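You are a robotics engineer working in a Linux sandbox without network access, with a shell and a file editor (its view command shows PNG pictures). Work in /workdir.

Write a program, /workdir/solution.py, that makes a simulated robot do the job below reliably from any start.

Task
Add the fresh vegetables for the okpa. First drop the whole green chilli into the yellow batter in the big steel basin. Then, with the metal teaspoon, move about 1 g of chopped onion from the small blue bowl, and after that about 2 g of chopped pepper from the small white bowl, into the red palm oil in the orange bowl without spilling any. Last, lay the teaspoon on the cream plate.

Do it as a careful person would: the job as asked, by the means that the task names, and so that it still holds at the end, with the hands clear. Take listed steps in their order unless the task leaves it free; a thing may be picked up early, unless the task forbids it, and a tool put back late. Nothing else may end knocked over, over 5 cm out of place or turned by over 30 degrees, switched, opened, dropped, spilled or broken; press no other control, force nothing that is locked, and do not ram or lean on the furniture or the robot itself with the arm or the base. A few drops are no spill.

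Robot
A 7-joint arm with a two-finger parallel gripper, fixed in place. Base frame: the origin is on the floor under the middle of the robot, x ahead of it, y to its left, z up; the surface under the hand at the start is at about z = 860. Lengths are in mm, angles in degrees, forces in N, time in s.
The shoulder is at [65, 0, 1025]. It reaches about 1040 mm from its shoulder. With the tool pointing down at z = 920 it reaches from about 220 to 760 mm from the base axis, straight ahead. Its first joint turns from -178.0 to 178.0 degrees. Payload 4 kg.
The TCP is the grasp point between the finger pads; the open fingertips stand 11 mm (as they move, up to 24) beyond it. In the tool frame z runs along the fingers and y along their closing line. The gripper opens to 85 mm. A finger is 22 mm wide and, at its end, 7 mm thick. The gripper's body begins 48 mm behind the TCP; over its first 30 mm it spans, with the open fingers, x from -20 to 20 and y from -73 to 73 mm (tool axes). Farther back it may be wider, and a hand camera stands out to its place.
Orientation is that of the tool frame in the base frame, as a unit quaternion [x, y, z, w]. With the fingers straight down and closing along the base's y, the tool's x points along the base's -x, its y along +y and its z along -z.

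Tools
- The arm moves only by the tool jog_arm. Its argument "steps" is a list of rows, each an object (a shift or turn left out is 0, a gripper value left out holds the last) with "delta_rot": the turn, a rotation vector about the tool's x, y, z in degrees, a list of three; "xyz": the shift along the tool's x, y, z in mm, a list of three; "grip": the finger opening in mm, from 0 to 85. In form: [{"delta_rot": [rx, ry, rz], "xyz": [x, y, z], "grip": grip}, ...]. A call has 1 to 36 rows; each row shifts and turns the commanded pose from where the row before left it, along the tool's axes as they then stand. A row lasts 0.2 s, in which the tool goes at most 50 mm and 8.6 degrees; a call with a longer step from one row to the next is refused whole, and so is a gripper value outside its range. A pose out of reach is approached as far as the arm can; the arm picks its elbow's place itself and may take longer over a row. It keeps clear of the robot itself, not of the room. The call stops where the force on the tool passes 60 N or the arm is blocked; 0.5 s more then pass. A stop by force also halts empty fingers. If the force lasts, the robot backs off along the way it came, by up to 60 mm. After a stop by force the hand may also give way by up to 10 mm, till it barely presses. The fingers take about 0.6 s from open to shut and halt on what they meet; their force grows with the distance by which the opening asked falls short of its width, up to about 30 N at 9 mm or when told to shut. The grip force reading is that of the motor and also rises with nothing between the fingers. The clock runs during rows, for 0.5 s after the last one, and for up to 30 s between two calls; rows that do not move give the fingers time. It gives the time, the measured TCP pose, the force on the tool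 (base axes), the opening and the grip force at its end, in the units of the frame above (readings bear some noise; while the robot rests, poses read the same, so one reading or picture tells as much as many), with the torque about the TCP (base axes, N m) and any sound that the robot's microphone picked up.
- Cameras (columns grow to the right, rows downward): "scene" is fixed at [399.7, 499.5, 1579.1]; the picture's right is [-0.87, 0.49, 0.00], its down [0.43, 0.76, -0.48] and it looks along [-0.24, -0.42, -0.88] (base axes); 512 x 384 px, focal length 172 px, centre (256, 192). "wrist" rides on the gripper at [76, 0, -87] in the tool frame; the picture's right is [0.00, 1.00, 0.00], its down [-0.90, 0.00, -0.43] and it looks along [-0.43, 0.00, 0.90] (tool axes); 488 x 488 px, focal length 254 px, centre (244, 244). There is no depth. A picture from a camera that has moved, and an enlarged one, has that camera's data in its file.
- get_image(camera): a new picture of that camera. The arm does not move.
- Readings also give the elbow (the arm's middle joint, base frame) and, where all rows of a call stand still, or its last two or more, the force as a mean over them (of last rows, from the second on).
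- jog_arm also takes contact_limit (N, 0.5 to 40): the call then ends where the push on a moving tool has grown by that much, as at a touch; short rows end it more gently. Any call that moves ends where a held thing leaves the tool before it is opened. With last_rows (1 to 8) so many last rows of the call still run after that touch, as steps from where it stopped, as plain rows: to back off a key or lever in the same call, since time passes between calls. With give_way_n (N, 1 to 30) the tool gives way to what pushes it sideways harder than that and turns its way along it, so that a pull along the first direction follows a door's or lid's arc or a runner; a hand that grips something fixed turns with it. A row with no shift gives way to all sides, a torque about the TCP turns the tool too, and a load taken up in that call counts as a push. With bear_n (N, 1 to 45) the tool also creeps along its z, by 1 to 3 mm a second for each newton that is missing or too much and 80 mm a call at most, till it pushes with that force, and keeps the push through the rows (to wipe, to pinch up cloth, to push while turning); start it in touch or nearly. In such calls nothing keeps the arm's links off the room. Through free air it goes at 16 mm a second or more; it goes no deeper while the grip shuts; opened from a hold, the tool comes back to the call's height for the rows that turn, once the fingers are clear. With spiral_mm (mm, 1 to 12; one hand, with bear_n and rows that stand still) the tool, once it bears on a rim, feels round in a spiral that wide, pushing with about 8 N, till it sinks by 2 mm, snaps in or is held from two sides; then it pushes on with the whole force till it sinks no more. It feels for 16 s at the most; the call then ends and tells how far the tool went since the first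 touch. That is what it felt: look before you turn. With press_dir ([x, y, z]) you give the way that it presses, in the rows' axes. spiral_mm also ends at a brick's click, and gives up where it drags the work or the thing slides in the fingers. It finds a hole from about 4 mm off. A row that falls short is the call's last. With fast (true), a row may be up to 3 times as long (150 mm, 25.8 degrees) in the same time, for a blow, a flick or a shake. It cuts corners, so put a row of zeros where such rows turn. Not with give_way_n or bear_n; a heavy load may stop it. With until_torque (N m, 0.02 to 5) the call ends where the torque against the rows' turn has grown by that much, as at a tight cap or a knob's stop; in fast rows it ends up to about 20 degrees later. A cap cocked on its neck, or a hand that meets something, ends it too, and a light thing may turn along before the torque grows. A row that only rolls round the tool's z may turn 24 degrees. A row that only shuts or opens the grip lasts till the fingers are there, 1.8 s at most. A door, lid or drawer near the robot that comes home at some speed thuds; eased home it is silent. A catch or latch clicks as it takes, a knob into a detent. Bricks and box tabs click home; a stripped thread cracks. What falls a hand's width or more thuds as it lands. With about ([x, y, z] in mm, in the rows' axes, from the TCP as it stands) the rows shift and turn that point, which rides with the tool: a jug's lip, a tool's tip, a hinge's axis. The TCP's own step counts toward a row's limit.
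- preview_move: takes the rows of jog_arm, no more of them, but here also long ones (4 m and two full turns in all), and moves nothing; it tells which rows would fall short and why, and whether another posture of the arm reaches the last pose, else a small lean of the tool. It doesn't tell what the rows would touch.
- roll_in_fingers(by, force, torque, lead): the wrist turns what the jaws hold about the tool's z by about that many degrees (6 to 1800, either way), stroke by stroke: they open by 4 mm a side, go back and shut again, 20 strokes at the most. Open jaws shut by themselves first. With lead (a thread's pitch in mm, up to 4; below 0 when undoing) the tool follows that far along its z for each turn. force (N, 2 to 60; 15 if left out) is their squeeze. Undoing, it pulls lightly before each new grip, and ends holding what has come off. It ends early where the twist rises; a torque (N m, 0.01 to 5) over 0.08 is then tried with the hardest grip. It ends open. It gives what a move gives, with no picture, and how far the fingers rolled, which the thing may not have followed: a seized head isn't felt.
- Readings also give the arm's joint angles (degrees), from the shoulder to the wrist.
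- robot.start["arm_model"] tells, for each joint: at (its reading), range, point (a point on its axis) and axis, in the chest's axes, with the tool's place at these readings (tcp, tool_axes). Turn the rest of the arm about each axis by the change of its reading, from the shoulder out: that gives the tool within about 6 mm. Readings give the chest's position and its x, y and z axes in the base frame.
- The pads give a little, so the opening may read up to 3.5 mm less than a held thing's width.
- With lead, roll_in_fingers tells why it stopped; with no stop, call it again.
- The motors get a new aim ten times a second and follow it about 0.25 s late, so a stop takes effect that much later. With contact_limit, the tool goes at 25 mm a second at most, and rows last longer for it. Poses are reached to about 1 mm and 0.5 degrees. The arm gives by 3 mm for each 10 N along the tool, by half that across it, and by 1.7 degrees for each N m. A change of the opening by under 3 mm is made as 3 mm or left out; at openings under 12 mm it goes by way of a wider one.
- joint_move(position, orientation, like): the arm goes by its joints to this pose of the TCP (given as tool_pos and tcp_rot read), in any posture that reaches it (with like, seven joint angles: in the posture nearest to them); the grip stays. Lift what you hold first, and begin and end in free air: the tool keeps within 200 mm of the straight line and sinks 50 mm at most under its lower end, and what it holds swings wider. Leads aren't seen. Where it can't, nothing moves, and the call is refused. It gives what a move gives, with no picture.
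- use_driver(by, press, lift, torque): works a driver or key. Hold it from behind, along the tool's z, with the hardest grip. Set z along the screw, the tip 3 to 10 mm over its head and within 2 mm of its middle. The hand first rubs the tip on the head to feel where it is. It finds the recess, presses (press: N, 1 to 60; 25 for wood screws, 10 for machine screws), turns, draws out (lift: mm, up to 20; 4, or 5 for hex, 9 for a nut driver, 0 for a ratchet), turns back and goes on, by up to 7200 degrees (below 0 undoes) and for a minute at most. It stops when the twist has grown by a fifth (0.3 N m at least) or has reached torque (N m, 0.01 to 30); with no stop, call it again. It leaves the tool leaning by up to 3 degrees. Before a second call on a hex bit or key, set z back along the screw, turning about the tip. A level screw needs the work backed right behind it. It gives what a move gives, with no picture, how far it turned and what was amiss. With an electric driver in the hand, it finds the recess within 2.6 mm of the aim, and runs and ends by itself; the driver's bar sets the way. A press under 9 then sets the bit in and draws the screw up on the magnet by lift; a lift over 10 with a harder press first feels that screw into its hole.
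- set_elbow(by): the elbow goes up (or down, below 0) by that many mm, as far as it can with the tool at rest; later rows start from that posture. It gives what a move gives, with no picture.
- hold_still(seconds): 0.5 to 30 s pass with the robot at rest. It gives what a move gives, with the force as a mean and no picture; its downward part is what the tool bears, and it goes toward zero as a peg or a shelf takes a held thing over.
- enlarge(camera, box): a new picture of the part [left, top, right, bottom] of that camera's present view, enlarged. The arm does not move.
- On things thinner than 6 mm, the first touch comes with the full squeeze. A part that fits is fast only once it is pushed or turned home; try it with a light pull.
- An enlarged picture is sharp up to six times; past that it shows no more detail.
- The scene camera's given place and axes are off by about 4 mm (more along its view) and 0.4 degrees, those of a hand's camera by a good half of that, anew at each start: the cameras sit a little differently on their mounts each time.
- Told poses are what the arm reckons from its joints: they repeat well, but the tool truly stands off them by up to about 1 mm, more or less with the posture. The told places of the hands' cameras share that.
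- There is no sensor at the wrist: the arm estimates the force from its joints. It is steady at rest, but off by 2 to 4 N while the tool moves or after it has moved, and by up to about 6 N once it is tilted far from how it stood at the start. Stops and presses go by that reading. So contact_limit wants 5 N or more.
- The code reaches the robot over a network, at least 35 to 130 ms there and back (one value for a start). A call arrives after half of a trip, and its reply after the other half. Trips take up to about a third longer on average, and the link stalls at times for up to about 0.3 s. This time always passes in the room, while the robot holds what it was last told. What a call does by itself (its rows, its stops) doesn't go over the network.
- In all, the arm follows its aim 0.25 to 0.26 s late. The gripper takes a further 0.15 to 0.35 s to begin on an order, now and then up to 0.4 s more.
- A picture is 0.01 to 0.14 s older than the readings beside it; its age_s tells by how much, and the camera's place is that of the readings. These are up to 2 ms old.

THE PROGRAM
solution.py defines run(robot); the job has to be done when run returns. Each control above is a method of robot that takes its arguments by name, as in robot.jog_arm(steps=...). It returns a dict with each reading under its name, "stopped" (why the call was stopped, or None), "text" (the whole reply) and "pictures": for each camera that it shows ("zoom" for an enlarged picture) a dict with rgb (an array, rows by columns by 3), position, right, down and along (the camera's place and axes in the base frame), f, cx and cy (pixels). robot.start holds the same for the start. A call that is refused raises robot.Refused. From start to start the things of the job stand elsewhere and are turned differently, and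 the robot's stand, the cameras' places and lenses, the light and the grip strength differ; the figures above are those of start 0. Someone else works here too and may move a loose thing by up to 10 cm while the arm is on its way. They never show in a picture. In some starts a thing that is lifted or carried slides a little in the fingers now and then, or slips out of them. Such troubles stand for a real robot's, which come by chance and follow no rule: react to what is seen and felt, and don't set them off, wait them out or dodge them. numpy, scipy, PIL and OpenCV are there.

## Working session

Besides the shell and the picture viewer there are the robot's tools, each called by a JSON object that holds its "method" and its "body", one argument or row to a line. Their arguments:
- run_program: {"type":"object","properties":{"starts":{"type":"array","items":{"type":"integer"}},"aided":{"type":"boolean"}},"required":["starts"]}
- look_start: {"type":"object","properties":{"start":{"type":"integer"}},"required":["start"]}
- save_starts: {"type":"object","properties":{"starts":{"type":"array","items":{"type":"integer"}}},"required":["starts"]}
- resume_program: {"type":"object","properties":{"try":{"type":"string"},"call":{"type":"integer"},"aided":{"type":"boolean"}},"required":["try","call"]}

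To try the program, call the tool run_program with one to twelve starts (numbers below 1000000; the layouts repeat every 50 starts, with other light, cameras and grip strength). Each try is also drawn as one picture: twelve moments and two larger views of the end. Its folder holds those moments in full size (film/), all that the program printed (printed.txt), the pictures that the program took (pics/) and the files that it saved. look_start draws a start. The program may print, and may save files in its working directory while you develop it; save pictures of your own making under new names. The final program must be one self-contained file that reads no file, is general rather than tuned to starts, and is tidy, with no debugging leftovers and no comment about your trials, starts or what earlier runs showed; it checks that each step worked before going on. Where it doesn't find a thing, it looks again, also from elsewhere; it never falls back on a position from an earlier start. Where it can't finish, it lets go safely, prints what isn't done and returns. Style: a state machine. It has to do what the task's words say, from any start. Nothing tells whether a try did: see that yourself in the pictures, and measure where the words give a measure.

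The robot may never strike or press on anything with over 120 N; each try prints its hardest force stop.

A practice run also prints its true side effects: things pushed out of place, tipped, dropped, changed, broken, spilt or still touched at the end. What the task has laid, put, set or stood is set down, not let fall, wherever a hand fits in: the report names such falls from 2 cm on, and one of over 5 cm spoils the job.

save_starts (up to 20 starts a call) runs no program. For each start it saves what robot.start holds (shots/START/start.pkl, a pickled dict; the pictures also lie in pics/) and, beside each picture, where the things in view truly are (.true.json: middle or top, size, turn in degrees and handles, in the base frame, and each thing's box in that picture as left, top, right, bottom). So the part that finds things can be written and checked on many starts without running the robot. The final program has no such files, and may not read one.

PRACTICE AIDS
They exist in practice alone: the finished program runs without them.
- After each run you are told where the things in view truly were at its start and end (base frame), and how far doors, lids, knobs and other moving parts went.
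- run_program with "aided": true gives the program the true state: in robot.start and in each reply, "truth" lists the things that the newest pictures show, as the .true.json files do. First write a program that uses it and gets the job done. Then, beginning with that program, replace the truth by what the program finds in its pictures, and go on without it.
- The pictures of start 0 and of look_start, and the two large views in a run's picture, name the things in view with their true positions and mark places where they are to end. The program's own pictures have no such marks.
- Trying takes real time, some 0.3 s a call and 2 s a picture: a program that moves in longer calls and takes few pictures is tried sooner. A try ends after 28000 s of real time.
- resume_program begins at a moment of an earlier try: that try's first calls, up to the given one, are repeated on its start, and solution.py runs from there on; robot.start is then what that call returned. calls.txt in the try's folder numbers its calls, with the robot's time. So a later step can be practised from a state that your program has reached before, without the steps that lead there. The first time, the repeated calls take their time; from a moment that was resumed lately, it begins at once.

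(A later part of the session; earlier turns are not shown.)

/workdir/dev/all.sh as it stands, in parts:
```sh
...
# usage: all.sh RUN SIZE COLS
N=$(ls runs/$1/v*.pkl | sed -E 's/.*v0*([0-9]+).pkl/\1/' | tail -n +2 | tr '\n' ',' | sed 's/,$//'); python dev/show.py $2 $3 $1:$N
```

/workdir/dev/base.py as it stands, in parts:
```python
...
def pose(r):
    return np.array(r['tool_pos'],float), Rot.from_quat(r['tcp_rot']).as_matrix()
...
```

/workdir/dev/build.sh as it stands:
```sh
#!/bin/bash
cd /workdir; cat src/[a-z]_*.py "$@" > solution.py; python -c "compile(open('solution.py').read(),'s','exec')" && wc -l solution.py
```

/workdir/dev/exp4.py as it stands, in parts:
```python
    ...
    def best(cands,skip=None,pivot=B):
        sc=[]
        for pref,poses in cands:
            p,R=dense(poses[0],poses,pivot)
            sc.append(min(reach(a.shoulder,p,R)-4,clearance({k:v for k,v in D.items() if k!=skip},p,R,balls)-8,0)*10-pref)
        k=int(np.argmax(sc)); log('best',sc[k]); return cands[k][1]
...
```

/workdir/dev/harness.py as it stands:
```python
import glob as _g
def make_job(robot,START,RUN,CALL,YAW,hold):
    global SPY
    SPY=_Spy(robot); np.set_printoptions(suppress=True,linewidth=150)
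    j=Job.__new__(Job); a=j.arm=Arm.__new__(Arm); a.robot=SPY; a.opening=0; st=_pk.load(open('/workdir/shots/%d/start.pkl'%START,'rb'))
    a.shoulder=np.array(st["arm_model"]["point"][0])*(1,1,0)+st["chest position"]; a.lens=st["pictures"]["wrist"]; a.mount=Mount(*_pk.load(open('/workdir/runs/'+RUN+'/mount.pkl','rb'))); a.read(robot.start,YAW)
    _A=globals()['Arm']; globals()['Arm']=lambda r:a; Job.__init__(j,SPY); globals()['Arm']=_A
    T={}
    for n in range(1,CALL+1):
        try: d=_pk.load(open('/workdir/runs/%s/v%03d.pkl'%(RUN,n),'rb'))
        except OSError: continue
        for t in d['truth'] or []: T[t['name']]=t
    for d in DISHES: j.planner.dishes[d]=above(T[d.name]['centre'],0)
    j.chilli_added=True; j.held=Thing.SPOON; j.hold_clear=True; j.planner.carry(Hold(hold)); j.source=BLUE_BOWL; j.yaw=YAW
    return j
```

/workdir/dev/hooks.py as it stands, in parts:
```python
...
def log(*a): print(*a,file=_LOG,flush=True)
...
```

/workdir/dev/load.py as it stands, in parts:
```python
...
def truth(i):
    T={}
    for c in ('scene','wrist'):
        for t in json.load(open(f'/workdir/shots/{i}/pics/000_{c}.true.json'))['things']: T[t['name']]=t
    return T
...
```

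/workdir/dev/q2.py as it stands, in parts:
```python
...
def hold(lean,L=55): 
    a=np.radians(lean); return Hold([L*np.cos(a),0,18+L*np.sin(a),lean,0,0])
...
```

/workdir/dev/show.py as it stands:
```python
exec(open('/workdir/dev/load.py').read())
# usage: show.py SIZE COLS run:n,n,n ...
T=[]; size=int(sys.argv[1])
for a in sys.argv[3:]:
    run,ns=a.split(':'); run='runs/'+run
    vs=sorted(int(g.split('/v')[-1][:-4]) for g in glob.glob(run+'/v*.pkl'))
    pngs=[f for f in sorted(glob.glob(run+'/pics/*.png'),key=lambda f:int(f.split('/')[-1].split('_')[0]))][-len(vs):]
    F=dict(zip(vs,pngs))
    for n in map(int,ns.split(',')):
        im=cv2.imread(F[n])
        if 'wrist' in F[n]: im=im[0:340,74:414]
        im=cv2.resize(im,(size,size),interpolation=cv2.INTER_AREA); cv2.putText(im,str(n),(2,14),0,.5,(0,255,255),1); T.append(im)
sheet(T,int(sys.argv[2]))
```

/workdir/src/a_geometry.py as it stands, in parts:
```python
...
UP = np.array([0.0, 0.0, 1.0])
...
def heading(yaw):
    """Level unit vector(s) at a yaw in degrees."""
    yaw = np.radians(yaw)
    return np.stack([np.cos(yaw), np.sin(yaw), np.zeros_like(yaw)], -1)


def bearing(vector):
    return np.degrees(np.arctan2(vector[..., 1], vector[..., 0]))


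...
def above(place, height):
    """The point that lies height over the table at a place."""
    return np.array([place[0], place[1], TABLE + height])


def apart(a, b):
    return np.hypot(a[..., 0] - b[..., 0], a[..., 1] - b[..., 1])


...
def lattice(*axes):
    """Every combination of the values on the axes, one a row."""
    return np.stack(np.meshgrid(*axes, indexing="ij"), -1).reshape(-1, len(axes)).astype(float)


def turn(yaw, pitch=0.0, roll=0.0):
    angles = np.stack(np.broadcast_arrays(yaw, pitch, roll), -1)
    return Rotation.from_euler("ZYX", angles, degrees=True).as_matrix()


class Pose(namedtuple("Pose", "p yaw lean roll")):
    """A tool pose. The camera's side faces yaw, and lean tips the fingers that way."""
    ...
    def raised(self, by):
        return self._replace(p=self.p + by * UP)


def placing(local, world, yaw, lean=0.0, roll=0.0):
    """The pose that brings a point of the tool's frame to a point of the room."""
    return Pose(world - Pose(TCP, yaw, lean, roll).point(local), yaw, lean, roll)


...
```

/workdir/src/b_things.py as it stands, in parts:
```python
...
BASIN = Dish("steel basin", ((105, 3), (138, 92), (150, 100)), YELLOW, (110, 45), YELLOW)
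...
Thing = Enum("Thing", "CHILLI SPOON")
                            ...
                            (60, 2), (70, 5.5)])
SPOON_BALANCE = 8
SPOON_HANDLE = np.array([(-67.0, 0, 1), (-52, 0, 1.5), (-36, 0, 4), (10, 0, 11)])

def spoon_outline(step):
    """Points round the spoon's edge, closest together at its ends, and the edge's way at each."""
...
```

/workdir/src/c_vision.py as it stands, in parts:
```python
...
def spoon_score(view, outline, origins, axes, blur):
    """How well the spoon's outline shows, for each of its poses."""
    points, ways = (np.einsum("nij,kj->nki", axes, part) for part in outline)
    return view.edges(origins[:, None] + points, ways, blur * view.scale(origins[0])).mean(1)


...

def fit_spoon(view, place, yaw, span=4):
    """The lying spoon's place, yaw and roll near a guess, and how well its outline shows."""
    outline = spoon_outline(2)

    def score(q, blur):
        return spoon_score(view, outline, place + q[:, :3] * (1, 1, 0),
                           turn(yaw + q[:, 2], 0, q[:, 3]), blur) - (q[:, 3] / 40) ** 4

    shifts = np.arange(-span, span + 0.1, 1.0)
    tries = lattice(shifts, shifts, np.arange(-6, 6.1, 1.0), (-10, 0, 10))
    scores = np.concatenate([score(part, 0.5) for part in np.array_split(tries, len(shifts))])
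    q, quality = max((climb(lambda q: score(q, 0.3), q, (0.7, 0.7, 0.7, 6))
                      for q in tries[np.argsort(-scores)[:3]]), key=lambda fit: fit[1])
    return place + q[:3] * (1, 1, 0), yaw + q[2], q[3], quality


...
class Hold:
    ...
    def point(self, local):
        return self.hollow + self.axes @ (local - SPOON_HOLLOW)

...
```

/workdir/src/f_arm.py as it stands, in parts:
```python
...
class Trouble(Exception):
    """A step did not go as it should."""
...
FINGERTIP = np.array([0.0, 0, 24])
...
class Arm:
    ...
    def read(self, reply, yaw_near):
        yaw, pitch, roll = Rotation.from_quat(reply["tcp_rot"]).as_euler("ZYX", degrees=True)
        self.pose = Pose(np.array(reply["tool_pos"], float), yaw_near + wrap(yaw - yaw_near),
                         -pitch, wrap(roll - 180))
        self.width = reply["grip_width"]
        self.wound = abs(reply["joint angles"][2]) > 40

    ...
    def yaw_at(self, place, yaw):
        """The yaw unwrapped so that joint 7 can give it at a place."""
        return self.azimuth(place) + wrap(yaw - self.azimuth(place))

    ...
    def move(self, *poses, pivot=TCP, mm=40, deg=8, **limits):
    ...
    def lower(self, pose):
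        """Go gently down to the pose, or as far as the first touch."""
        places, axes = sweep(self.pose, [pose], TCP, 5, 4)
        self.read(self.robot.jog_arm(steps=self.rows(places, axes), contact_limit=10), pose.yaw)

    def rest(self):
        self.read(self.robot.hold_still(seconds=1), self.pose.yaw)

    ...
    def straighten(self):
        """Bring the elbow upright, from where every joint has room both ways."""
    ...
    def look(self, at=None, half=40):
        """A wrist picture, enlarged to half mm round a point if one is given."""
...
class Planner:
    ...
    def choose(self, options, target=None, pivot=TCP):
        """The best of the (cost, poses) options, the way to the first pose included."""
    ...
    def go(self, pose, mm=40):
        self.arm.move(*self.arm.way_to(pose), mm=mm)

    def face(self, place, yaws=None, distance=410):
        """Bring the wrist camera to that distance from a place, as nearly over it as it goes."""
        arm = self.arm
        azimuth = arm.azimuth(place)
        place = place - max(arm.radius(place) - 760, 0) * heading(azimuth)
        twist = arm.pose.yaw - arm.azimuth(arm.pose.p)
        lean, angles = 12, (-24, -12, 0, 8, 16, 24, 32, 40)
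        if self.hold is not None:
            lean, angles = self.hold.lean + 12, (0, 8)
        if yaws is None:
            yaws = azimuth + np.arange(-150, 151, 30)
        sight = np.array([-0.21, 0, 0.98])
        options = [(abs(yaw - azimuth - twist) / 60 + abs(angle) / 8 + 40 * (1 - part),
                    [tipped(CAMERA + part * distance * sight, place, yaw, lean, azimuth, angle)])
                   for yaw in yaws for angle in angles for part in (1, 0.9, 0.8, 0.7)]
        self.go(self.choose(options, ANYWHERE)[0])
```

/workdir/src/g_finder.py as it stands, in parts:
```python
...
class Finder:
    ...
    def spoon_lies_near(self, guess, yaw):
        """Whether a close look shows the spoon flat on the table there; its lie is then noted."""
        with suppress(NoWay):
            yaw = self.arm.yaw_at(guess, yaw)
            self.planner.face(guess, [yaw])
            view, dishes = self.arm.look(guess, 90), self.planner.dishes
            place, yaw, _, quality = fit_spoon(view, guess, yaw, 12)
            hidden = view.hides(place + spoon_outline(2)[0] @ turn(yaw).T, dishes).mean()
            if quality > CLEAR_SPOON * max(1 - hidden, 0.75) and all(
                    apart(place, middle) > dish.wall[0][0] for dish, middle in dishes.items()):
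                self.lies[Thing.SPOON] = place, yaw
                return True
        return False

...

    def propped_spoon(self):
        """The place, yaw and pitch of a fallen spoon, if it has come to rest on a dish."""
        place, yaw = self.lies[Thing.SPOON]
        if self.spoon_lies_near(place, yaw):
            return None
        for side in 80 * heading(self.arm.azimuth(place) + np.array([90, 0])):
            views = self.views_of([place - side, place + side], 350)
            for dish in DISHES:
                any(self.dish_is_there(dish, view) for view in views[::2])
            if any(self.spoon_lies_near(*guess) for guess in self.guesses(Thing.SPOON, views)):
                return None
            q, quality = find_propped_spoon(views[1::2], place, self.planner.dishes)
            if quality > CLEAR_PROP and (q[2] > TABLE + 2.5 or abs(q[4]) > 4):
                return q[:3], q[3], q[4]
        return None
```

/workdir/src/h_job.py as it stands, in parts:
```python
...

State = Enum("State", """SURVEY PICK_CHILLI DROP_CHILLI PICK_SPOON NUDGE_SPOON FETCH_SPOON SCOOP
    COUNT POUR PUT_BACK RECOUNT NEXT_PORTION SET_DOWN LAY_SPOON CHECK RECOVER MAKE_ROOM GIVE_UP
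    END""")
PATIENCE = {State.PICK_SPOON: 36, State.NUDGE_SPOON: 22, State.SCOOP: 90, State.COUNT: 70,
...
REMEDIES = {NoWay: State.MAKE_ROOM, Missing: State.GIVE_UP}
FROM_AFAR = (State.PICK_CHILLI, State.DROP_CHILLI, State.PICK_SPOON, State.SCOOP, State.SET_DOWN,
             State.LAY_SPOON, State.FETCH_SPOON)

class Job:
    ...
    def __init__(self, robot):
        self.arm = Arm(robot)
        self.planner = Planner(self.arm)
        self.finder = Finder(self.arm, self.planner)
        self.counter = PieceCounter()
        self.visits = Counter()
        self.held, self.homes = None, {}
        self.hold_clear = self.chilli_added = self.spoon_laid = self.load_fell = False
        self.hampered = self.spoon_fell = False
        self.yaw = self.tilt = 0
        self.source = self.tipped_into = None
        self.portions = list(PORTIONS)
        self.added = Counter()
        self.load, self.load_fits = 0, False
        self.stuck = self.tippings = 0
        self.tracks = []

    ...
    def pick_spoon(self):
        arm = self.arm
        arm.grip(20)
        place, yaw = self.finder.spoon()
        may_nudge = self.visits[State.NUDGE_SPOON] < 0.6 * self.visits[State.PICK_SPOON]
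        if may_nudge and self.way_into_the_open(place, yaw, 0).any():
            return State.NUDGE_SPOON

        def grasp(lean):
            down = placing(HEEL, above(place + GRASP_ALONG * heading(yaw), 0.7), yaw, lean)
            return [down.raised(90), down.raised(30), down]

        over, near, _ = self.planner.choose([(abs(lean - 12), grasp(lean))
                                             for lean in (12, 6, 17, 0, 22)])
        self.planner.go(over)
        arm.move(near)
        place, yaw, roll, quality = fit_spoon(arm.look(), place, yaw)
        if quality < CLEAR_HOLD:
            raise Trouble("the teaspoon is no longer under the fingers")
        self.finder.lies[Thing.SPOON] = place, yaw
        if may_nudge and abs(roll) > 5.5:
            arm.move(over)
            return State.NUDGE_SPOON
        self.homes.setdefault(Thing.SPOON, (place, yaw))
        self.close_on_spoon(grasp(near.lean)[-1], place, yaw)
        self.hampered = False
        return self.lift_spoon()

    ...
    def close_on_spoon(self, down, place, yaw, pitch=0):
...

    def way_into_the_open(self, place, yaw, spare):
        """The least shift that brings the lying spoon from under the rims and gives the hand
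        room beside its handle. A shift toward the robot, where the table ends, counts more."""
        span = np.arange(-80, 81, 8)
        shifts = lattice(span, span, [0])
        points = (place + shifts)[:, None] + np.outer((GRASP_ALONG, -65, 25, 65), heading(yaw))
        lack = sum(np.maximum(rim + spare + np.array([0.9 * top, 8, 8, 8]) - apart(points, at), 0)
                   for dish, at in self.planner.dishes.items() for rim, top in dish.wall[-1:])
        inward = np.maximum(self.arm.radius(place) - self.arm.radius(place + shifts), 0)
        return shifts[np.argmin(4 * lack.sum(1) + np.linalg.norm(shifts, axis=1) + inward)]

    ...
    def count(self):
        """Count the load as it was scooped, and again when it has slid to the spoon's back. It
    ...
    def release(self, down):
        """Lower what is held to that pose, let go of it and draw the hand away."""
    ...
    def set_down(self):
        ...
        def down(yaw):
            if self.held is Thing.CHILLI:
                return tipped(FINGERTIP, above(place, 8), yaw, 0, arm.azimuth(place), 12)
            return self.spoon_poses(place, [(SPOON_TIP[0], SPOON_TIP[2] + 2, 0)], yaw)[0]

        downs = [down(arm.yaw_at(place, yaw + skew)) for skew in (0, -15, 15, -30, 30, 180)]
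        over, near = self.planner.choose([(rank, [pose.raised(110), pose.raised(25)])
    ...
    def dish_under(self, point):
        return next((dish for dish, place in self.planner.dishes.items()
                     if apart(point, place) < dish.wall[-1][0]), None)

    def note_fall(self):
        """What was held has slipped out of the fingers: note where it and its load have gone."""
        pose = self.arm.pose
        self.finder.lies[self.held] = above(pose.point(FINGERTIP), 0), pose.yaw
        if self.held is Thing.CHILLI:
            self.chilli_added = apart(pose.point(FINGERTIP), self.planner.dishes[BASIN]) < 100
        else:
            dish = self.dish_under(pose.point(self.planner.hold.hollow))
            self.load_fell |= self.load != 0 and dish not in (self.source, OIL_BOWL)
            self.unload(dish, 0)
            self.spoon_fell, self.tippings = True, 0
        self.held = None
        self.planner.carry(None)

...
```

```bash
cd /workdir; cp -r src dev/src_bak1; python - <<'E'
def sub(p,*pairs):
    s=open(p).read()
    for a,b in pairs:
        assert s.count(a)==1,(p,a)
        s=s.replace(a,b)
    open(p,'w').write(s)
sub('src/b_things.py',("SPOON_BALANCE = 8\n","""SPOON_BALANCE, SPOON_NECK = 8, 12
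# How it lies either way up: height, pitch and roll.
FACE_UP, FACE_DOWN = (0, 0, 0), (15, 4, 180)
"""))
sub('src/c_vision.py',("def fit_spoon(view, place, yaw, span=4):","def fit_spoon(view, place, yaw, span=4, side=FACE_UP):"),
("""    outline = spoon_outline(2)

    def score(q, blur):
        return spoon_score(view, outline, place + q[:, :3] * (1, 1, 0),
                           turn(yaw + q[:, 2], 0, q[:, 3]), blur) - (q[:, 3] / 40) ** 4
""","""    outline, (height, pitch, roll) = spoon_outline(2), side

    def score(q, blur):
        return spoon_score(view, outline, place + height * UP + q[:, :3] * (1, 1, 0),
                           turn(yaw + q[:, 2], pitch, roll + q[:, 3]), blur) - (q[:, 3] / 40) ** 4
"""))
sub('src/f_arm.py',('''    def face(self, place, yaws=None, distance=410):
        """Bring the wrist camera to that distance from a place, as nearly over it as it goes."""
''','''    def face(self, place, yaws=None, distance=410, toward=None):
        """Bring the wrist camera to that distance from a place: as nearly over it as it goes,
        or else looking aslant toward a bearing."""
'''),
('''        if yaws is None:
            yaws = azimuth + np.arange(-150, 151, 30)
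''','''        toward, angles = (azimuth, angles) if toward is None else (toward, (35,))
        if yaws is None:
            yaws = azimuth + np.arange(-150, 151, 30)
'''),("place, yaw, lean, azimuth, angle)])","place, yaw, lean, toward, angle)])"))
sub('src/g_finder.py',('''            place, yaw, _, quality = fit_spoon(view, guess, yaw, 12)
''','''            place, yaw, _, quality = fit_spoon(view, guess, yaw, 12)
            quality = max(quality, fit_spoon(view, place, yaw, 4, FACE_DOWN)[-1])
'''),('''    def propped_spoon(self):
''','''    def spoon_is_face_down(self):
        """Judged by the curve of its outline, which shows only from the sides."""
        place, yaw = self.lies[Thing.SPOON]
        lead = 0
        for side in (-90, 90):
            with suppress(NoWay):
                self.planner.face(place, None, 330, yaw + side)
                view = self.arm.look(place, 90)
                lead += (fit_spoon(view, place, yaw, 8, FACE_DOWN)[-1]
                         - fit_spoon(view, place, yaw, 8, FACE_UP)[-1])
        return lead > 0.06

    def propped_spoon(self):
'''))
sub('src/h_job.py',('''State = Enum("State", """SURVEY PICK_CHILLI DROP_CHILLI PICK_SPOON NUDGE_SPOON FETCH_SPOON SCOOP
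    COUNT POUR PUT_BACK RECOUNT NEXT_PORTION SET_DOWN LAY_SPOON CHECK RECOVER MAKE_ROOM GIVE_UP
    END""")''','''State = Enum("State", """SURVEY PICK_CHILLI DROP_CHILLI PICK_SPOON NUDGE_SPOON TURN_SPOON
    FETCH_SPOON SCOOP COUNT POUR PUT_BACK RECOUNT NEXT_PORTION SET_DOWN LAY_SPOON CHECK RECOVER
    MAKE_ROOM GIVE_UP END""")'''),
("        self.hampered = self.spoon_fell = False\n","        self.hampered = self.spoon_fell = self.side_unknown = False\n"),
('''            return State.NUDGE_SPOON

        def grasp(lean):
''','''            return State.NUDGE_SPOON
        if self.side_unknown and self.finder.spoon_is_face_down():
            return State.TURN_SPOON
        self.side_unknown = False

        def grasp(lean):
'''),
('''    def way_into_the_open(self''','''    def turn_spoon(self):
        """Take a spoon that lies face down by its neck, and loosen the fingers with the hand
        level: it swings face up on the lower finger. Then lay it down again."""
        arm = self.arm
        place, yaw = self.finder.lies[Thing.SPOON]
        neck, options = above(place + SPOON_NECK * heading(yaw), 0.5), []
        for end, roll, swing in lattice((0, 180), (-90, 90), range(-120, 121, 30)):
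            down = placing(FINGERTIP, neck, arm.yaw_at(place, yaw + end))
            level = Pose(above(neck, 160), down.yaw + swing, 0, roll)
            aslant = placing(FINGERTIP, above(neck, 12), down.yaw, 0, roll / 4)
            options.append((abs(swing) / 30, [down.raised(130), down.raised(20), down,
                                              down.raised(130), level, aslant.raised(130), aslant]))
        over, near, down, _, level, *back = self.planner.choose(options)
        self.planner.go(over)
        arm.move(near)
        arm.lower(down)
        arm.grip(0)
        if not arm.holding:
            raise Trouble("the fingers missed the teaspoon's neck")
        self.held = Thing.SPOON
        arm.move(over, level, mm=25)
        arm.grip(14)
        arm.rest()
        arm.grip(0)
        arm.move(*back, mm=25)
        self.release(back[-1])
        return State.PICK_SPOON

    def way_into_the_open(self'''),
('''        if self.held is Thing.CHILLI:
            self.chilli_added = apart(pose.point(FINGERTIP), self.planner.dishes[BASIN]) < 100
        else:
            dish = self.dish_under(pose.point(self.planner.hold.hollow))
''','''        if self.held is Thing.CHILLI:
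            self.chilli_added = apart(pose.point(FINGERTIP), self.planner.dishes[BASIN]) < 100
        else:
            dish = self.dish_under(pose.point(self.planner.hold.hollow))
'''),
("            self.spoon_fell, self.tippings = True, 0\n","            self.spoon_fell, self.side_unknown, self.tippings = True, True, 0\n"))
E
cat >> dev/hooks.py <<'E'
E
cat > dev/res15.py <<'E'
_fs=fit_spoon
def fit_spoon(*a):
    r=_fs(*a); print('q%.2f'%r[-1],end=' '); return r
def run(robot):
    j=make_job(robot,31,'111_start81',341,108,[54,0,30,12,0,0]); j.homes[Thing.SPOON]=np.array([329,-140,860.]),108
    a=j.arm; _g=a.grip
    def grip(o):
        _g(o)
        if j.held: a.look(a.pose.point(FINGERTIP),80)
    a.grip=grip
    st=State.RECOVER
    while st is not State.SCOOP and st is not State.GIVE_UP:
        try: st=getattr(j,st.name.lower())()
        except Trouble as t: print(t); st=REMEDIES.get(type(t),State.RECOVER)
        j.visits[st]+=1; print('\n',st.name,j.finder.lies[Thing.SPOON][0].round(),SPY.truth['teaspoon']['tilt'] if 'teaspoon' in SPY.truth else '',end='; ')
        if sum(j.visits.values())>9: break
E
dev/build.sh dev/hooks.py dev/harness.py dev/res15.py
```

```text
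1800 solution.py
```

{"method": "resume_program", "body": {
  "try": "111_start81",
  "call": 341,
  "aided": true
}}

```text
start 81: the program ran to its end; ended at 569 s after 80 calls; force stops 0; side effects: teaspoon is still touched; picture: runs/112_start81/film.png
truly, at the start (base frame, mm): chilli pepper middle [737.0, 127.0, 866.0], turned 138.0 degrees; steel basin middle [792.0, -86.0, 910.0], turned -6.0 degrees; teaspoon middle [348.0, -146.0, 867.0], turned 103.0 degrees; blue bowl middle [526.0, 196.0, 884.0], turned 119.0 degrees; orange bowl middle [500.0, -290.0, 893.0], turned -90.0 degrees; white bowl middle [519.0, -27.0, 884.0], turned 56.0 degrees; cream plate middle [314.0, -543.0, 879.0], turned 176.0 degrees; wooden stirring stick middle [380.0, 380.0, 866.0], turned -90.0 degrees
truly, at the end (base frame, mm): steel basin middle [792.0, -86.0, 910.0], turned -6.0 degrees; teaspoon middle [313.0, -162.0, 988.0], turned 125.0 degrees; blue bowl middle [526.0, 196.0, 884.0], turned 119.0 degrees; orange bowl middle [500.0, -290.0, 893.0], turned -90.0 degrees; white bowl middle [519.0, -27.0, 884.0], turned 56.0 degrees; cream plate middle [314.0, -543.0, 879.0], turned 176.0 degrees
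truly, parts that move: blender speed dial turns from 0 (shut) to 80 (open) degrees: 0 at the start, 0 to 0 on the way, 0 at the end

 FETCH_SPOON [ 327. -136.  860.] 176; q0.31 q0.35 q0.65 q0.48 q0.35 q0.40 q0.69 q0.28 q0.32 q0.27 q0.42 q0.37 q0.37 q0.45 q0.31 q0.33 q0.32 q0.37 q0.67 q0.62 
 PICK_SPOON [ 318. -166.  860.] 176; q0.66 q0.61 q0.60 q0.51 q0.66 q0.45 
 TURN_SPOON [ 317. -166.  860.] 176; 
 PICK_SPOON [ 317. -166.  860.] 7; q0.41 q0.72 q0.43 q0.53 q0.43 q0.59 q0.64 
 NUDGE_SPOON [ 312. -161.  860.] 18; 
 PICK_SPOON [ 312. -161.  860.] 18; q0.67 q0.64 q0.74 
 SCOOP [ 312. -161.  860.] 1;
```

```bash
cd /workdir; ls runs/112_start81/v*.pkl | sed -E 's/.*v0*([0-9]+).pkl/\1/' | paste -sd' '; sed -n '/#2[0-9] /,$p' runs/112_start81/log.txt | grep -v picture | head -22 | cut -c1-110; python dev/show.py 250 6 112_start81:$(ls runs/112_start81/v*.pkl | sed -E 's/.*v0*([0-9]+).pkl/\1/' | tail -n +9 | head -12 | paste -sd,)
```

```text
1 9 12 13 16 17 20 24 27 30 38 41 45 51 54 57 61 72 76 80
  #21 t495.3 rows 2 [ 338 -218 1170] 108 11 0 F [0 4 0] w 18.9 j [-38  13   8 152]  
  #23 t496.2 rows 1 [ 336 -219 1170] 108 11 0 F [2 1 0] w 18.9 j [-38  13   8 153]  
  #26 t501.4 rows 6 [ 212 -253 1054] 116 6 -34 F [-1  0 -2] w 18.9 j [-144   33  -84  175]  
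  #29 t506.4 rows 15 [ 419 -170 1073] 57 -15 21 F [ 1 -1 -2] w 18.9 j [-42  38 -48  54]  
  #32 t510.1 rows 10 [ 314 -154 1015] 108 0 0 F [ 1  1 -2] w 18.9 j [-104   13  -84  123]  
  #33 t511.3 rows 3 [ 314 -155  904] 108 0 0 F [ 0 -1 -1] w 18.9 j [-83  24 -66 108]  
  #34 t512.7 rows 4 [ 314 -155  885] 107 0 0 F [0 2 0] w 18.9 j [-79  25 -62 105]  
  #35 t514.1 rows 2 [ 314 -155  885] 107 0 0 F [0 2 0] w 6.1 j [-79  25 -62 105]  
  #36 t519.1 rows 21 [ 313 -155 1020] 138 0 -89 F [0 1 0] w 6.1 j [-125  105 -102  160]  
  #37 t520.5 rows 2 [ 313 -156 1020] 138 0 -90 F [0 0 0] w 14.1 j [-125  105 -102  160]  
  #40 t523.8 rows 2 [ 313 -156 1020] 138 0 -90 F [0 1 0] w 3.1 j [-125  105 -102  160]  
  #42 t528.3 rows 19 [ 305 -158  894] 108 0 -22 F [ 1  1 -1] w 3.1 j [-117   34  -84  120]  
  #43 t529.1 rows 1 [ 305 -158  894] 107 0 -22 F [-2  0  0] w 3.1 j [-117   34  -84  120]  
  #44 t530.5 rows 2 [ 305 -158  894] 107 0 -22 F [-2  0  0] w 16.8 j [-116   34  -84  120]  
  #46 t532.0 rows 4 [ 306 -157  925] 107 0 -22 F [ 1  1 -2] w 16.8 j [-122   34  -93  121]  
  #47 t533.2 rows 3 [ 306 -158 1015] 107 0 -22 F [-1  1 -2] w 16.8 j [-134   34 -112  122]  
  #48 t534.2 rows 2 [ 306 -158 1014] 107 0 -22 F [-1  1 -2] w 19.9 j [-134   34 -112  122]  
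  #50 t536.0 rows 5 [ 335 -220 1169] 108 12 0 F [ 0  0 -2] w 19.9 j [-86  26 -73 125]  
  #53 t539.0 rows 6 [ 209 -270 1048] 116 13 -34 F [ 1  1 -1] w 19.9 j [-136   47  -90  157]  
  #56 t543.5 rows 15 [ 426 -154 1064] 86 -6 30 F [0 0 0] w 19.9 j [-37  41 -49  79]  
  #59 t547.1 rows 10 [ 314 -174  976] 118 11 0 F [1 1 0] w 19.9 j [-91  32 -77 125]  
  #60 t548.1 rows 2 [ 313 -175  917] 118 12 0 F [0 1 1] w 19.9 j [-86  37 -71 121]  
```

View /workdir/dev/m.png

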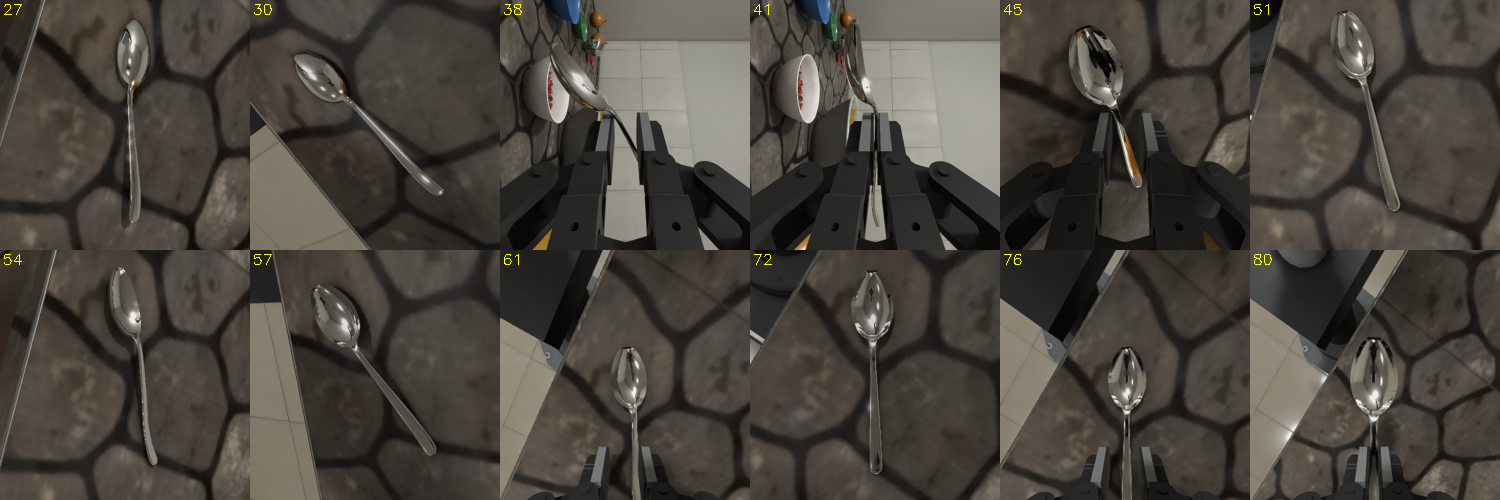

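```bash
cd /workdir; python - <<'E'
import glob,re
out=[]
for f in sorted(glob.glob('runs/1*/log.txt')+glob.glob('runs/099*/log.txt')):
    st='';best=None
    for l in open(f):
        if l[:1].isupper(): st=l.split()[0]
        m=re.search(r'(#\d+).* j \[([^\]]*)\]',l)
        if m:
            j=[int(x) for x in m[2].split()]
            if not best or abs(j[1])>best[0]: best=(abs(j[1]),f[5:-8],st,m[1],j)
    if best: out.append(best)
for b in sorted(out)[-9:]: print(b)
E
L=$(grep -n -m1 "^MAKE_ROOM" runs/111_start80/log.txt | cut -d: -f1); sed -n "$((L-9)),$((L+8))p" runs/111_start80/log.txt | cut -c1-130
```

```text
(70, '111_start83', 'POUR', '#156', [-21, 70, -60, -79])
(71, '103_start68', 'POUR', '#172', [-18, 71, -70, -83])
(73, '108_start67', 'POUR', '#229', [65, -73, 116, -80])
(74, '100_start54', 'PUT_BACK', '#364', [-9, 74, -80, -86])
(75, '111_start59', 'POUR', '#199', [-19, 75, -78, -87])
(81, '111_start80', 'PUT_BACK', '#148', [-88, -81, -55, -56])
(83, '111_start81', 'SET_DOWN', '#1041', [94, -83, 76, 80])
(90, '103_start64', 'PUT_BACK', '#269', [144, 90, 99, -12])
(105, '112_start81', '', '#36', [-125, 105, -102, 160])
  #104 preview short
  #105 preview short
  #106 preview short
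  #108 t155.9 rows 30 [ 503 -194  974] -141 30 0 F [1 0 0] w 6.8 j [-161  -66  -90  -87]  
  #109 t157.1 rows 3 [ 510 -192  967] -141 16 0 F [ 0  0 -2] w 6.8 j [-162  -60  -92  -83]  
  #110 picture
    fit_hold #110 [52  0 32 14  0  1] q0.72 depth 19 | err [1 0 0] pitch -2/3
    rim orange bowl 0.96 [-0.6 -0.1]
  #111 t160.4 rows 17 [ 505 -197  969] -141 -24 0 F [-1  3 -2] w 6.8 j [-175  -54  -88  -52]  ['out of reach, approached as far as
MAKE_ROOM load 1 [3]
RECOVER load 1 [3]
  #113 t163.4 rows 4 [ 505 -196  999] -141 -24 0 F [ 0  2 -3] w 6.8 j [-175  -50  -90  -56]  
  #114 t166.2 rows 11 [ 506 -197 1040] -141 28 0 F [2 0 0] w 6.8 j [-163  -64  -80  -81]  
RECOUNT load 1 [3]
  #115 picture
    fit_hold #115 [52  0 31 15  0 -1] q0.73 depth 18 | err [ 2  1 -1] pitch -13/13
  #116 picture
    pieces #116 [1.12 0.34] [52.43, 0.03, 31.28, 15.28, -0.09, -0.89]
```

```bash
cd /workdir; python - <<'E'
p='src/h_job.py'; s=open(p).read()
a=s.index("    def turn_spoon(self):"); b=s.index("    def way_into_the_open(self")
s=s[:a]+'''    def turn_spoon(self):
        """Take a spoon that lies face down by its neck, and loosen the fingers with the hand
        level: it swings face up on the lower finger. Then lay it down again."""
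        arm = self.arm
        place, yaw = self.finder.lies[Thing.SPOON]
        neck, options = above(place + SPOON_NECK * heading(yaw), 0.6), []
        down = placing(FINGERTIP, neck, yaw)
        for roll, swing in lattice((-90, 90), range(-120, 121, 30)):
            aslant = placing(FINGERTIP, above(neck, 12), yaw, 0, roll / 4)
            options.append((abs(swing), [down.raised(140), down.raised(20), down, down.raised(140),
                                         Pose(above(neck, 210), yaw + swing, 0, roll),
                                         aslant.raised(130), aslant]))
        over, near, *_, level, back, aslant = self.planner.choose(options)
        self.planner.go(over)
        arm.move(near)
        self.close_on_spoon(down, place, yaw)
        self.hampered = True
        arm.move(over, level, mm=25)
        arm.grip(12.5)
        arm.rest()
        arm.grip(0)
        if not arm.holding:
            raise Trouble("the teaspoon has left the fingers")
        arm.move(back, aslant.raised(10), mm=25)
        self.release(aslant)
        return State.PICK_SPOON

'''+s[b:]
s=s.replace('''FROM_AFAR = (State.PICK_CHILLI, State.DROP_CHILLI, State.PICK_SPOON, State.SCOOP, State.SET_DOWN,
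             State.LAY_SPOON, State.FETCH_SPOON)''','''FROM_AFAR = (State.PICK_CHILLI, State.DROP_CHILLI, State.PICK_SPOON, State.TURN_SPOON,
             State.FETCH_SPOON, State.SCOOP, State.SET_DOWN, State.LAY_SPOON)''')
open(p,'w').write(s)
p='dev/res15.py'; s=open(p).read()
s=s.replace("        try: st=","        if a.wound and st in FROM_AFAR: a.straighten()\n        try: st=")
open(p,'w').write(s)
E
dev/build.sh dev/hooks.py dev/harness.py dev/res15.py
```

```text
1800 solution.py
```

{"method": "resume_program", "body": {
  "try": "111_start81",
  "call": 341,
  "aided": true
}}

```text
start 81: the program ran to its end; ended at 712 s after 138 calls; force stops 0; side effects: teaspoon was dropped, not set down; teaspoon was let fall 20 cm into its place; picture: runs/113_start81/film.png
truly, at the start (base frame, mm): chilli pepper middle [737.0, 127.0, 866.0], turned 138.0 degrees; steel basin middle [792.0, -86.0, 910.0], turned -6.0 degrees; teaspoon middle [348.0, -146.0, 867.0], turned 103.0 degrees; blue bowl middle [526.0, 196.0, 884.0], turned 119.0 degrees; orange bowl middle [500.0, -290.0, 893.0], turned -90.0 degrees; white bowl middle [519.0, -27.0, 884.0], turned 56.0 degrees; cream plate middle [314.0, -543.0, 879.0], turned 176.0 degrees; wooden stirring stick middle [380.0, 380.0, 866.0], turned -90.0 degrees
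truly, at the end (base frame, mm): steel basin middle [792.0, -86.0, 910.0], turned -6.0 degrees; teaspoon middle [321.0, -245.0, 868.0], turned -177.0 degrees; blue bowl middle [526.0, 196.0, 884.0], turned 119.0 degrees; orange bowl middle [500.0, -290.0, 893.0], turned -90.0 degrees; white bowl middle [519.0, -27.0, 884.0], turned 56.0 degrees; cream plate middle [314.0, -543.0, 879.0], turned 176.0 degrees; small green bowl middle [700.0, 260.0, 878.0], turned -90.0 degrees

 FETCH_SPOON [ 327. -136.  860.] 176; q0.32 q0.35 q0.66 q0.36 q0.49 q0.43 q0.69 q0.30 q0.28 q0.32 q0.41 q0.40 q0.44 q0.36 q0.36 q0.30 q0.40 q0.32 q0.66 q0.61 
 PICK_SPOON [ 318. -166.  860.] 176; q0.68 q0.63 q0.61 q0.52 q0.68 q0.47 
 TURN_SPOON [ 318. -166.  860.] 176; the teaspoon has left the fingers

 RECOVER [ 318. -166.  860.] 176; 
 FETCH_SPOON [ 338. -147.  860.] 176; q0.13 q0.14 q0.47 q0.40 q0.51 q0.42 q0.55 q0.33 q0.35 q0.32 q0.37 q0.45 q0.40 q0.19 q0.38 q0.20 q0.25 q0.31 q0.55 q0.55 
 PICK_SPOON [ 345. -240.  860.] 176; q0.55 q0.54 
 NUDGE_SPOON [ 345. -240.  860.] 176; 
 PICK_SPOON [ 321. -248.  860.] 176; q0.54 q0.55 q0.57 q0.32 q0.34 q0.30 q0.58 q0.41 q0.33 q0.31 q0.62 q0.48 q0.45 q0.47 q0.66 q0.31 q0.36 q0.28 q0.54 q0.53 q0.65 q0.45 q0.40 q0.41 q0.60 q0.31 q0.31 q0.31 q0.39 q0.52 q0.44 q0.40 q0.45 q0.52 q0.41 q0.37 q0.55 q0.47 q0.37 q0.40 q0.29 q0.37 q0.23 q0.27 q0.56 q0.54 q0.45 q0.52 q0.35 q0.37 q0.46 q0.38 q0.40 q0.33 q0.30 q0.38 q0.55 q0.54 q0.21 q0.21 q0.60 q0.43 q0.44 q0.41 q0.60 q0.36 q0.23 q0.37 q0.43 q0.50 q0.55 q0.50 q0.54 q0.28 q0.31 q0.35 q0.50 q0.45 q0.46 q0.54 q0.44 q0.56 q0.31 q0.32 q0.34 q0.38 q0.40 q0.30 q0.43 q0.35 q0.19 q0.40 q0.40 q0.33 q0.29 q0.38 q0.55 q0.55 q0.27 q0.29 q0.31 q0.30 the teaspoon was not found

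 GIVE_UP [ 321. -248.  860.] 176;
```

```bash
cd /workdir; sed -n '/#2[5-9] /,$p' runs/113_start81/log.txt | grep -v picture | head -30 | cut -c1-110
```

```text
  #26 t501.6 rows 6 [ 212 -252 1053] 117 6 -34 F [ 0  0 -1] w 18.9 j [-144   33  -84  176]  
  #29 t506.6 rows 15 [ 419 -171 1072] 57 -15 22 F [ 0 -1 -1] w 18.9 j [-42  38 -48  54]  
  #31 t509.1 rows 5 [ 421 -172 1081] 57 10 0 F [-1  2 -1] w 18.9 j [-76  21 -61  73]  
  #32 joint_move t512.6 [-33  12   0  88 -10  81  93] None
  #34 t514.9 rows 8 [ 313 -155 1024] 107 0 0 F [ 1  1 -1] w 18.9 j [-36   0  -4 139]  
  #35 t516.1 rows 3 [ 314 -155  904] 108 0 0 F [1 1 0] w 18.9 j [-35  11  -4 139]  
  #36 t517.5 rows 1 [ 314 -154  884] 108 0 0 F [1 0 0] w 18.9 j [-35  13  -4 139]  
  #37 t518.9 rows 2 [ 314 -154  885] 108 0 0 F [1 0 0] w 6.1 j [-35  13  -4 139]  
  #38 t523.8 rows 18 [ 315 -154 1070] 108 0 -89 F [-1  2 -3] w 5.7 j [ 32 -87  82 175]  
  #39 t525.2 rows 2 [ 315 -154 1070] 108 0 -89 F [-2  2 -3] w 12.8 j [ 32 -87  82 175]  ['heard']
  #42 t528.3 rows 2 [ 315 -154 1070] 108 0 -89 F [-2  2 -3] w 0.0 j [ 32 -87  82 175]  
  #45 t531.4 rows 2 [ 315 -154 1070] 108 0 -89 F [-2  1 -3] w 26.0 j [ 32 -87  82 175]  
  #46 t535.6 rows 18 [ 402 -207 1080] 58 9 0 F [0 1 0] w 26.0 j [ -1  16  50 112]  
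  #47 joint_move t538.6 [-38  13   2  86 -10  82 100] None
  #48 t540.1 rows 2 [ 402 -207 1080] 58 9 0 F [ 0  1 -1] w 22.1 j [-38  13   2  99]  
  #50 t542.5 rows 8 [ 356 -200 1170] 108 11 0 F [ 1  1 -2] w 22.1 j [-43  13  -4 146]  
  #53 t546.2 rows 9 [ 262 -258 1109] 47 12 0 F [ 0  0 -2] w 22.1 j [-54   4  10 112]  
  #57 t548.7 rows 8 [ 362 -129 1110] 76 11 0 F [-1  0 -1] w 22.1 j [-38   5  -4 111]  
  #61 t564.1 rows 36 [ 400 -235 1171] -175 11 0 F [-1  2 -1] w 22.1 j [ -27   22    5 -143]  
  #63 t566.1 rows 2 [ 400 -235 1171] -175 11 0 F [-1  2 -1] w 18.9 j [ -27   22    5 -142]  
  #65 t567.0 rows 1 [ 400 -236 1170] -176 12 0 F [ 0  2 -1] w 18.9 j [ -27   22    5 -143]  
  #68 t569.5 rows 2 [ 400 -236 1170] -176 12 0 F [-1  2  0] w 0.0 j [ -27   22    5 -143]  
  #69 t571.1 rows 5 [ 367 -238 1008] -176 -6 0 F [-1  2  0] w 0.0 j [ -36   10    7 -132]  
  #70 t572.3 rows 3 [ 367 -238  901] -176 -5 0 F [1 2 0] w 0.0 j [ -38   19    4 -128]  
  #71 t573.5 rows 3 [ 368 -238  889] -176 -6 0 F [0 1 1] w 0.0 j [ -38   20    4 -128]  
  #72 t575.1 rows 5 [ 343 -246  889] -176 -6 0 F [1 1 1] w 0.0 j [ -42   19    4 -124]  
  #73 t577.0 rows 6 [ 343 -246 1008] -176 -6 0 F [-1  1  0] w 0.0 j [ -40    9    7 -127]  
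  #74 t578.6 rows 2 [ 343 -246 1008] -176 -6 0 F [-1  2  0] w 19.9 j [ -40    9    6 -127]  
  #76 t580.3 rows 5 [ 376 -243 1170] -176 11 0 F [2 1 0] w 19.9 j [ -30   19    3 -142]  
  #79 t582.7 rows 4 [ 306 -284 1170] -147 12 0 F [ 1  3 -1] w 19.9 j [ -39   11    1 -106]  
```

```bash
cd /workdir; ls; wc -l src/*.py; cat dev/build.sh; diff -r src dev/src_bak1 | head -300
```

```text
data
dev
pics
runs
shots
solution.py
src
start0
   97 src/a_geometry.py
   68 src/b_things.py
  343 src/c_vision.py
   49 src/d_counter.py
  236 src/f_arm.py
  147 src/g_finder.py
  575 src/h_job.py
  222 src/i_weights.py
 1737 total
#!/bin/bash
cd /workdir; cat src/[a-z]_*.py "$@" > solution.py; python -c "compile(open('solution.py').read(),'s','exec')" && wc -l solution.py
diff -r src/b_things.py dev/src_bak1/b_things.py
36,38c36
< SPOON_BALANCE, SPOON_NECK = 8, 12
< # How it lies either way up: height, pitch and roll.
< FACE_UP, FACE_DOWN = (0, 0, 0), (15, 4, 180)
---
> SPOON_BALANCE = 8
diff -r src/c_vision.py dev/src_bak1/c_vision.py
249c249
< def fit_spoon(view, place, yaw, span=4, side=FACE_UP):
---
> def fit_spoon(view, place, yaw, span=4):
251c251
<     outline, (height, pitch, roll) = spoon_outline(2), side
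---
>     outline = spoon_outline(2)
254,255c254,255
<         return spoon_score(view, outline, place + height * UP + q[:, :3] * (1, 1, 0),
<                            turn(yaw + q[:, 2], pitch, roll + q[:, 3]), blur) - (q[:, 3] / 40) ** 4
---
>         return spoon_score(view, outline, place + q[:, :3] * (1, 1, 0),
>                            turn(yaw + q[:, 2], 0, q[:, 3]), blur) - (q[:, 3] / 40) ** 4
diff -r src/f_arm.py dev/src_bak1/f_arm.py
219,221c219,220
<     def face(self, place, yaws=None, distance=410, toward=None):
<         """Bring the wrist camera to that distance from a place: as nearly over it as it goes,
<         or else looking aslant toward a bearing."""
---
>     def face(self, place, yaws=None, distance=410):
>         """Bring the wrist camera to that distance from a place, as nearly over it as it goes."""
229d227
<         toward, angles = (azimuth, angles) if toward is None else (toward, (35,))
234c232
<                     [tipped(CAMERA + part * distance * sight, place, yaw, lean, toward, angle)])
---
>                     [tipped(CAMERA + part * distance * sight, place, yaw, lean, azimuth, angle)])
diff -r src/g_finder.py dev/src_bak1/g_finder.py
107d106
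<             quality = max(quality, fit_spoon(view, place, yaw, 4, FACE_DOWN)[-1])
120,131d118
< 
<     def spoon_is_face_down(self):
<         """Judged by the curve of its outline, which shows only from the sides."""
<         place, yaw = self.lies[Thing.SPOON]
<         lead = 0
<         for side in (-90, 90):
<             with suppress(NoWay):
<                 self.planner.face(place, None, 330, yaw + side)
<                 view = self.arm.look(place, 90)
<                 lead += (fit_spoon(view, place, yaw, 8, FACE_DOWN)[-1]
<                          - fit_spoon(view, place, yaw, 8, FACE_UP)[-1])
<         return lead > 0.06
diff -r src/h_job.py dev/src_bak1/h_job.py
24,26c24,26
< State = Enum("State", """SURVEY PICK_CHILLI DROP_CHILLI PICK_SPOON NUDGE_SPOON TURN_SPOON
<     FETCH_SPOON SCOOP COUNT POUR PUT_BACK RECOUNT NEXT_PORTION SET_DOWN LAY_SPOON CHECK RECOVER
<     MAKE_ROOM GIVE_UP END""")
---
> State = Enum("State", """SURVEY PICK_CHILLI DROP_CHILLI PICK_SPOON NUDGE_SPOON FETCH_SPOON SCOOP
>     COUNT POUR PUT_BACK RECOUNT NEXT_PORTION SET_DOWN LAY_SPOON CHECK RECOVER MAKE_ROOM GIVE_UP
>     END""")
31,32c31,32
< FROM_AFAR = (State.PICK_CHILLI, State.DROP_CHILLI, State.PICK_SPOON, State.TURN_SPOON,
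<              State.FETCH_SPOON, State.SCOOP, State.SET_DOWN, State.LAY_SPOON)
---
> FROM_AFAR = (State.PICK_CHILLI, State.DROP_CHILLI, State.PICK_SPOON, State.SCOOP, State.SET_DOWN,
>              State.LAY_SPOON, State.FETCH_SPOON)
46c46
<         self.hampered = self.spoon_fell = self.side_unknown = False
---
>         self.hampered = self.spoon_fell = False
171,173d170
<         if self.side_unknown and self.finder.spoon_is_face_down():
<             return State.TURN_SPOON
<         self.side_unknown = False
263,289d259
<     def turn_spoon(self):
<         """Take a spoon that lies face down by its neck, and loosen the fingers with the hand
<         level: it swings face up on the lower finger. Then lay it down again."""
<         arm = self.arm
<         place, yaw = self.finder.lies[Thing.SPOON]
<         neck, options = above(place + SPOON_NECK * heading(yaw), 0.6), []
<         down = placing(FINGERTIP, neck, yaw)
<         for roll, swing in lattice((-90, 90), range(-120, 121, 30)):
<             aslant = placing(FINGERTIP, above(neck, 12), yaw, 0, roll / 4)
<             options.append((abs(swing), [down.raised(140), down.raised(20), down, down.raised(140),
<                                          Pose(above(neck, 210), yaw + swing, 0, roll),
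<                                          aslant.raised(130), aslant]))
<         over, near, *_, level, back, aslant = self.planner.choose(options)
<         self.planner.go(over)
<         arm.move(near)
<         self.close_on_spoon(down, place, yaw)
<         self.hampered = True
<         arm.move(over, level, mm=25)
<         arm.grip(12.5)
<         arm.rest()
<         arm.grip(0)
<         if not arm.holding:
<             raise Trouble("the teaspoon has left the fingers")
<         arm.move(back, aslant.raised(10), mm=25)
<         self.release(aslant)
<         return State.PICK_SPOON
< 
523c493
<             self.spoon_fell, self.side_unknown, self.tippings = True, True, 0
---
>             self.spoon_fell, self.tippings = True, 0
```

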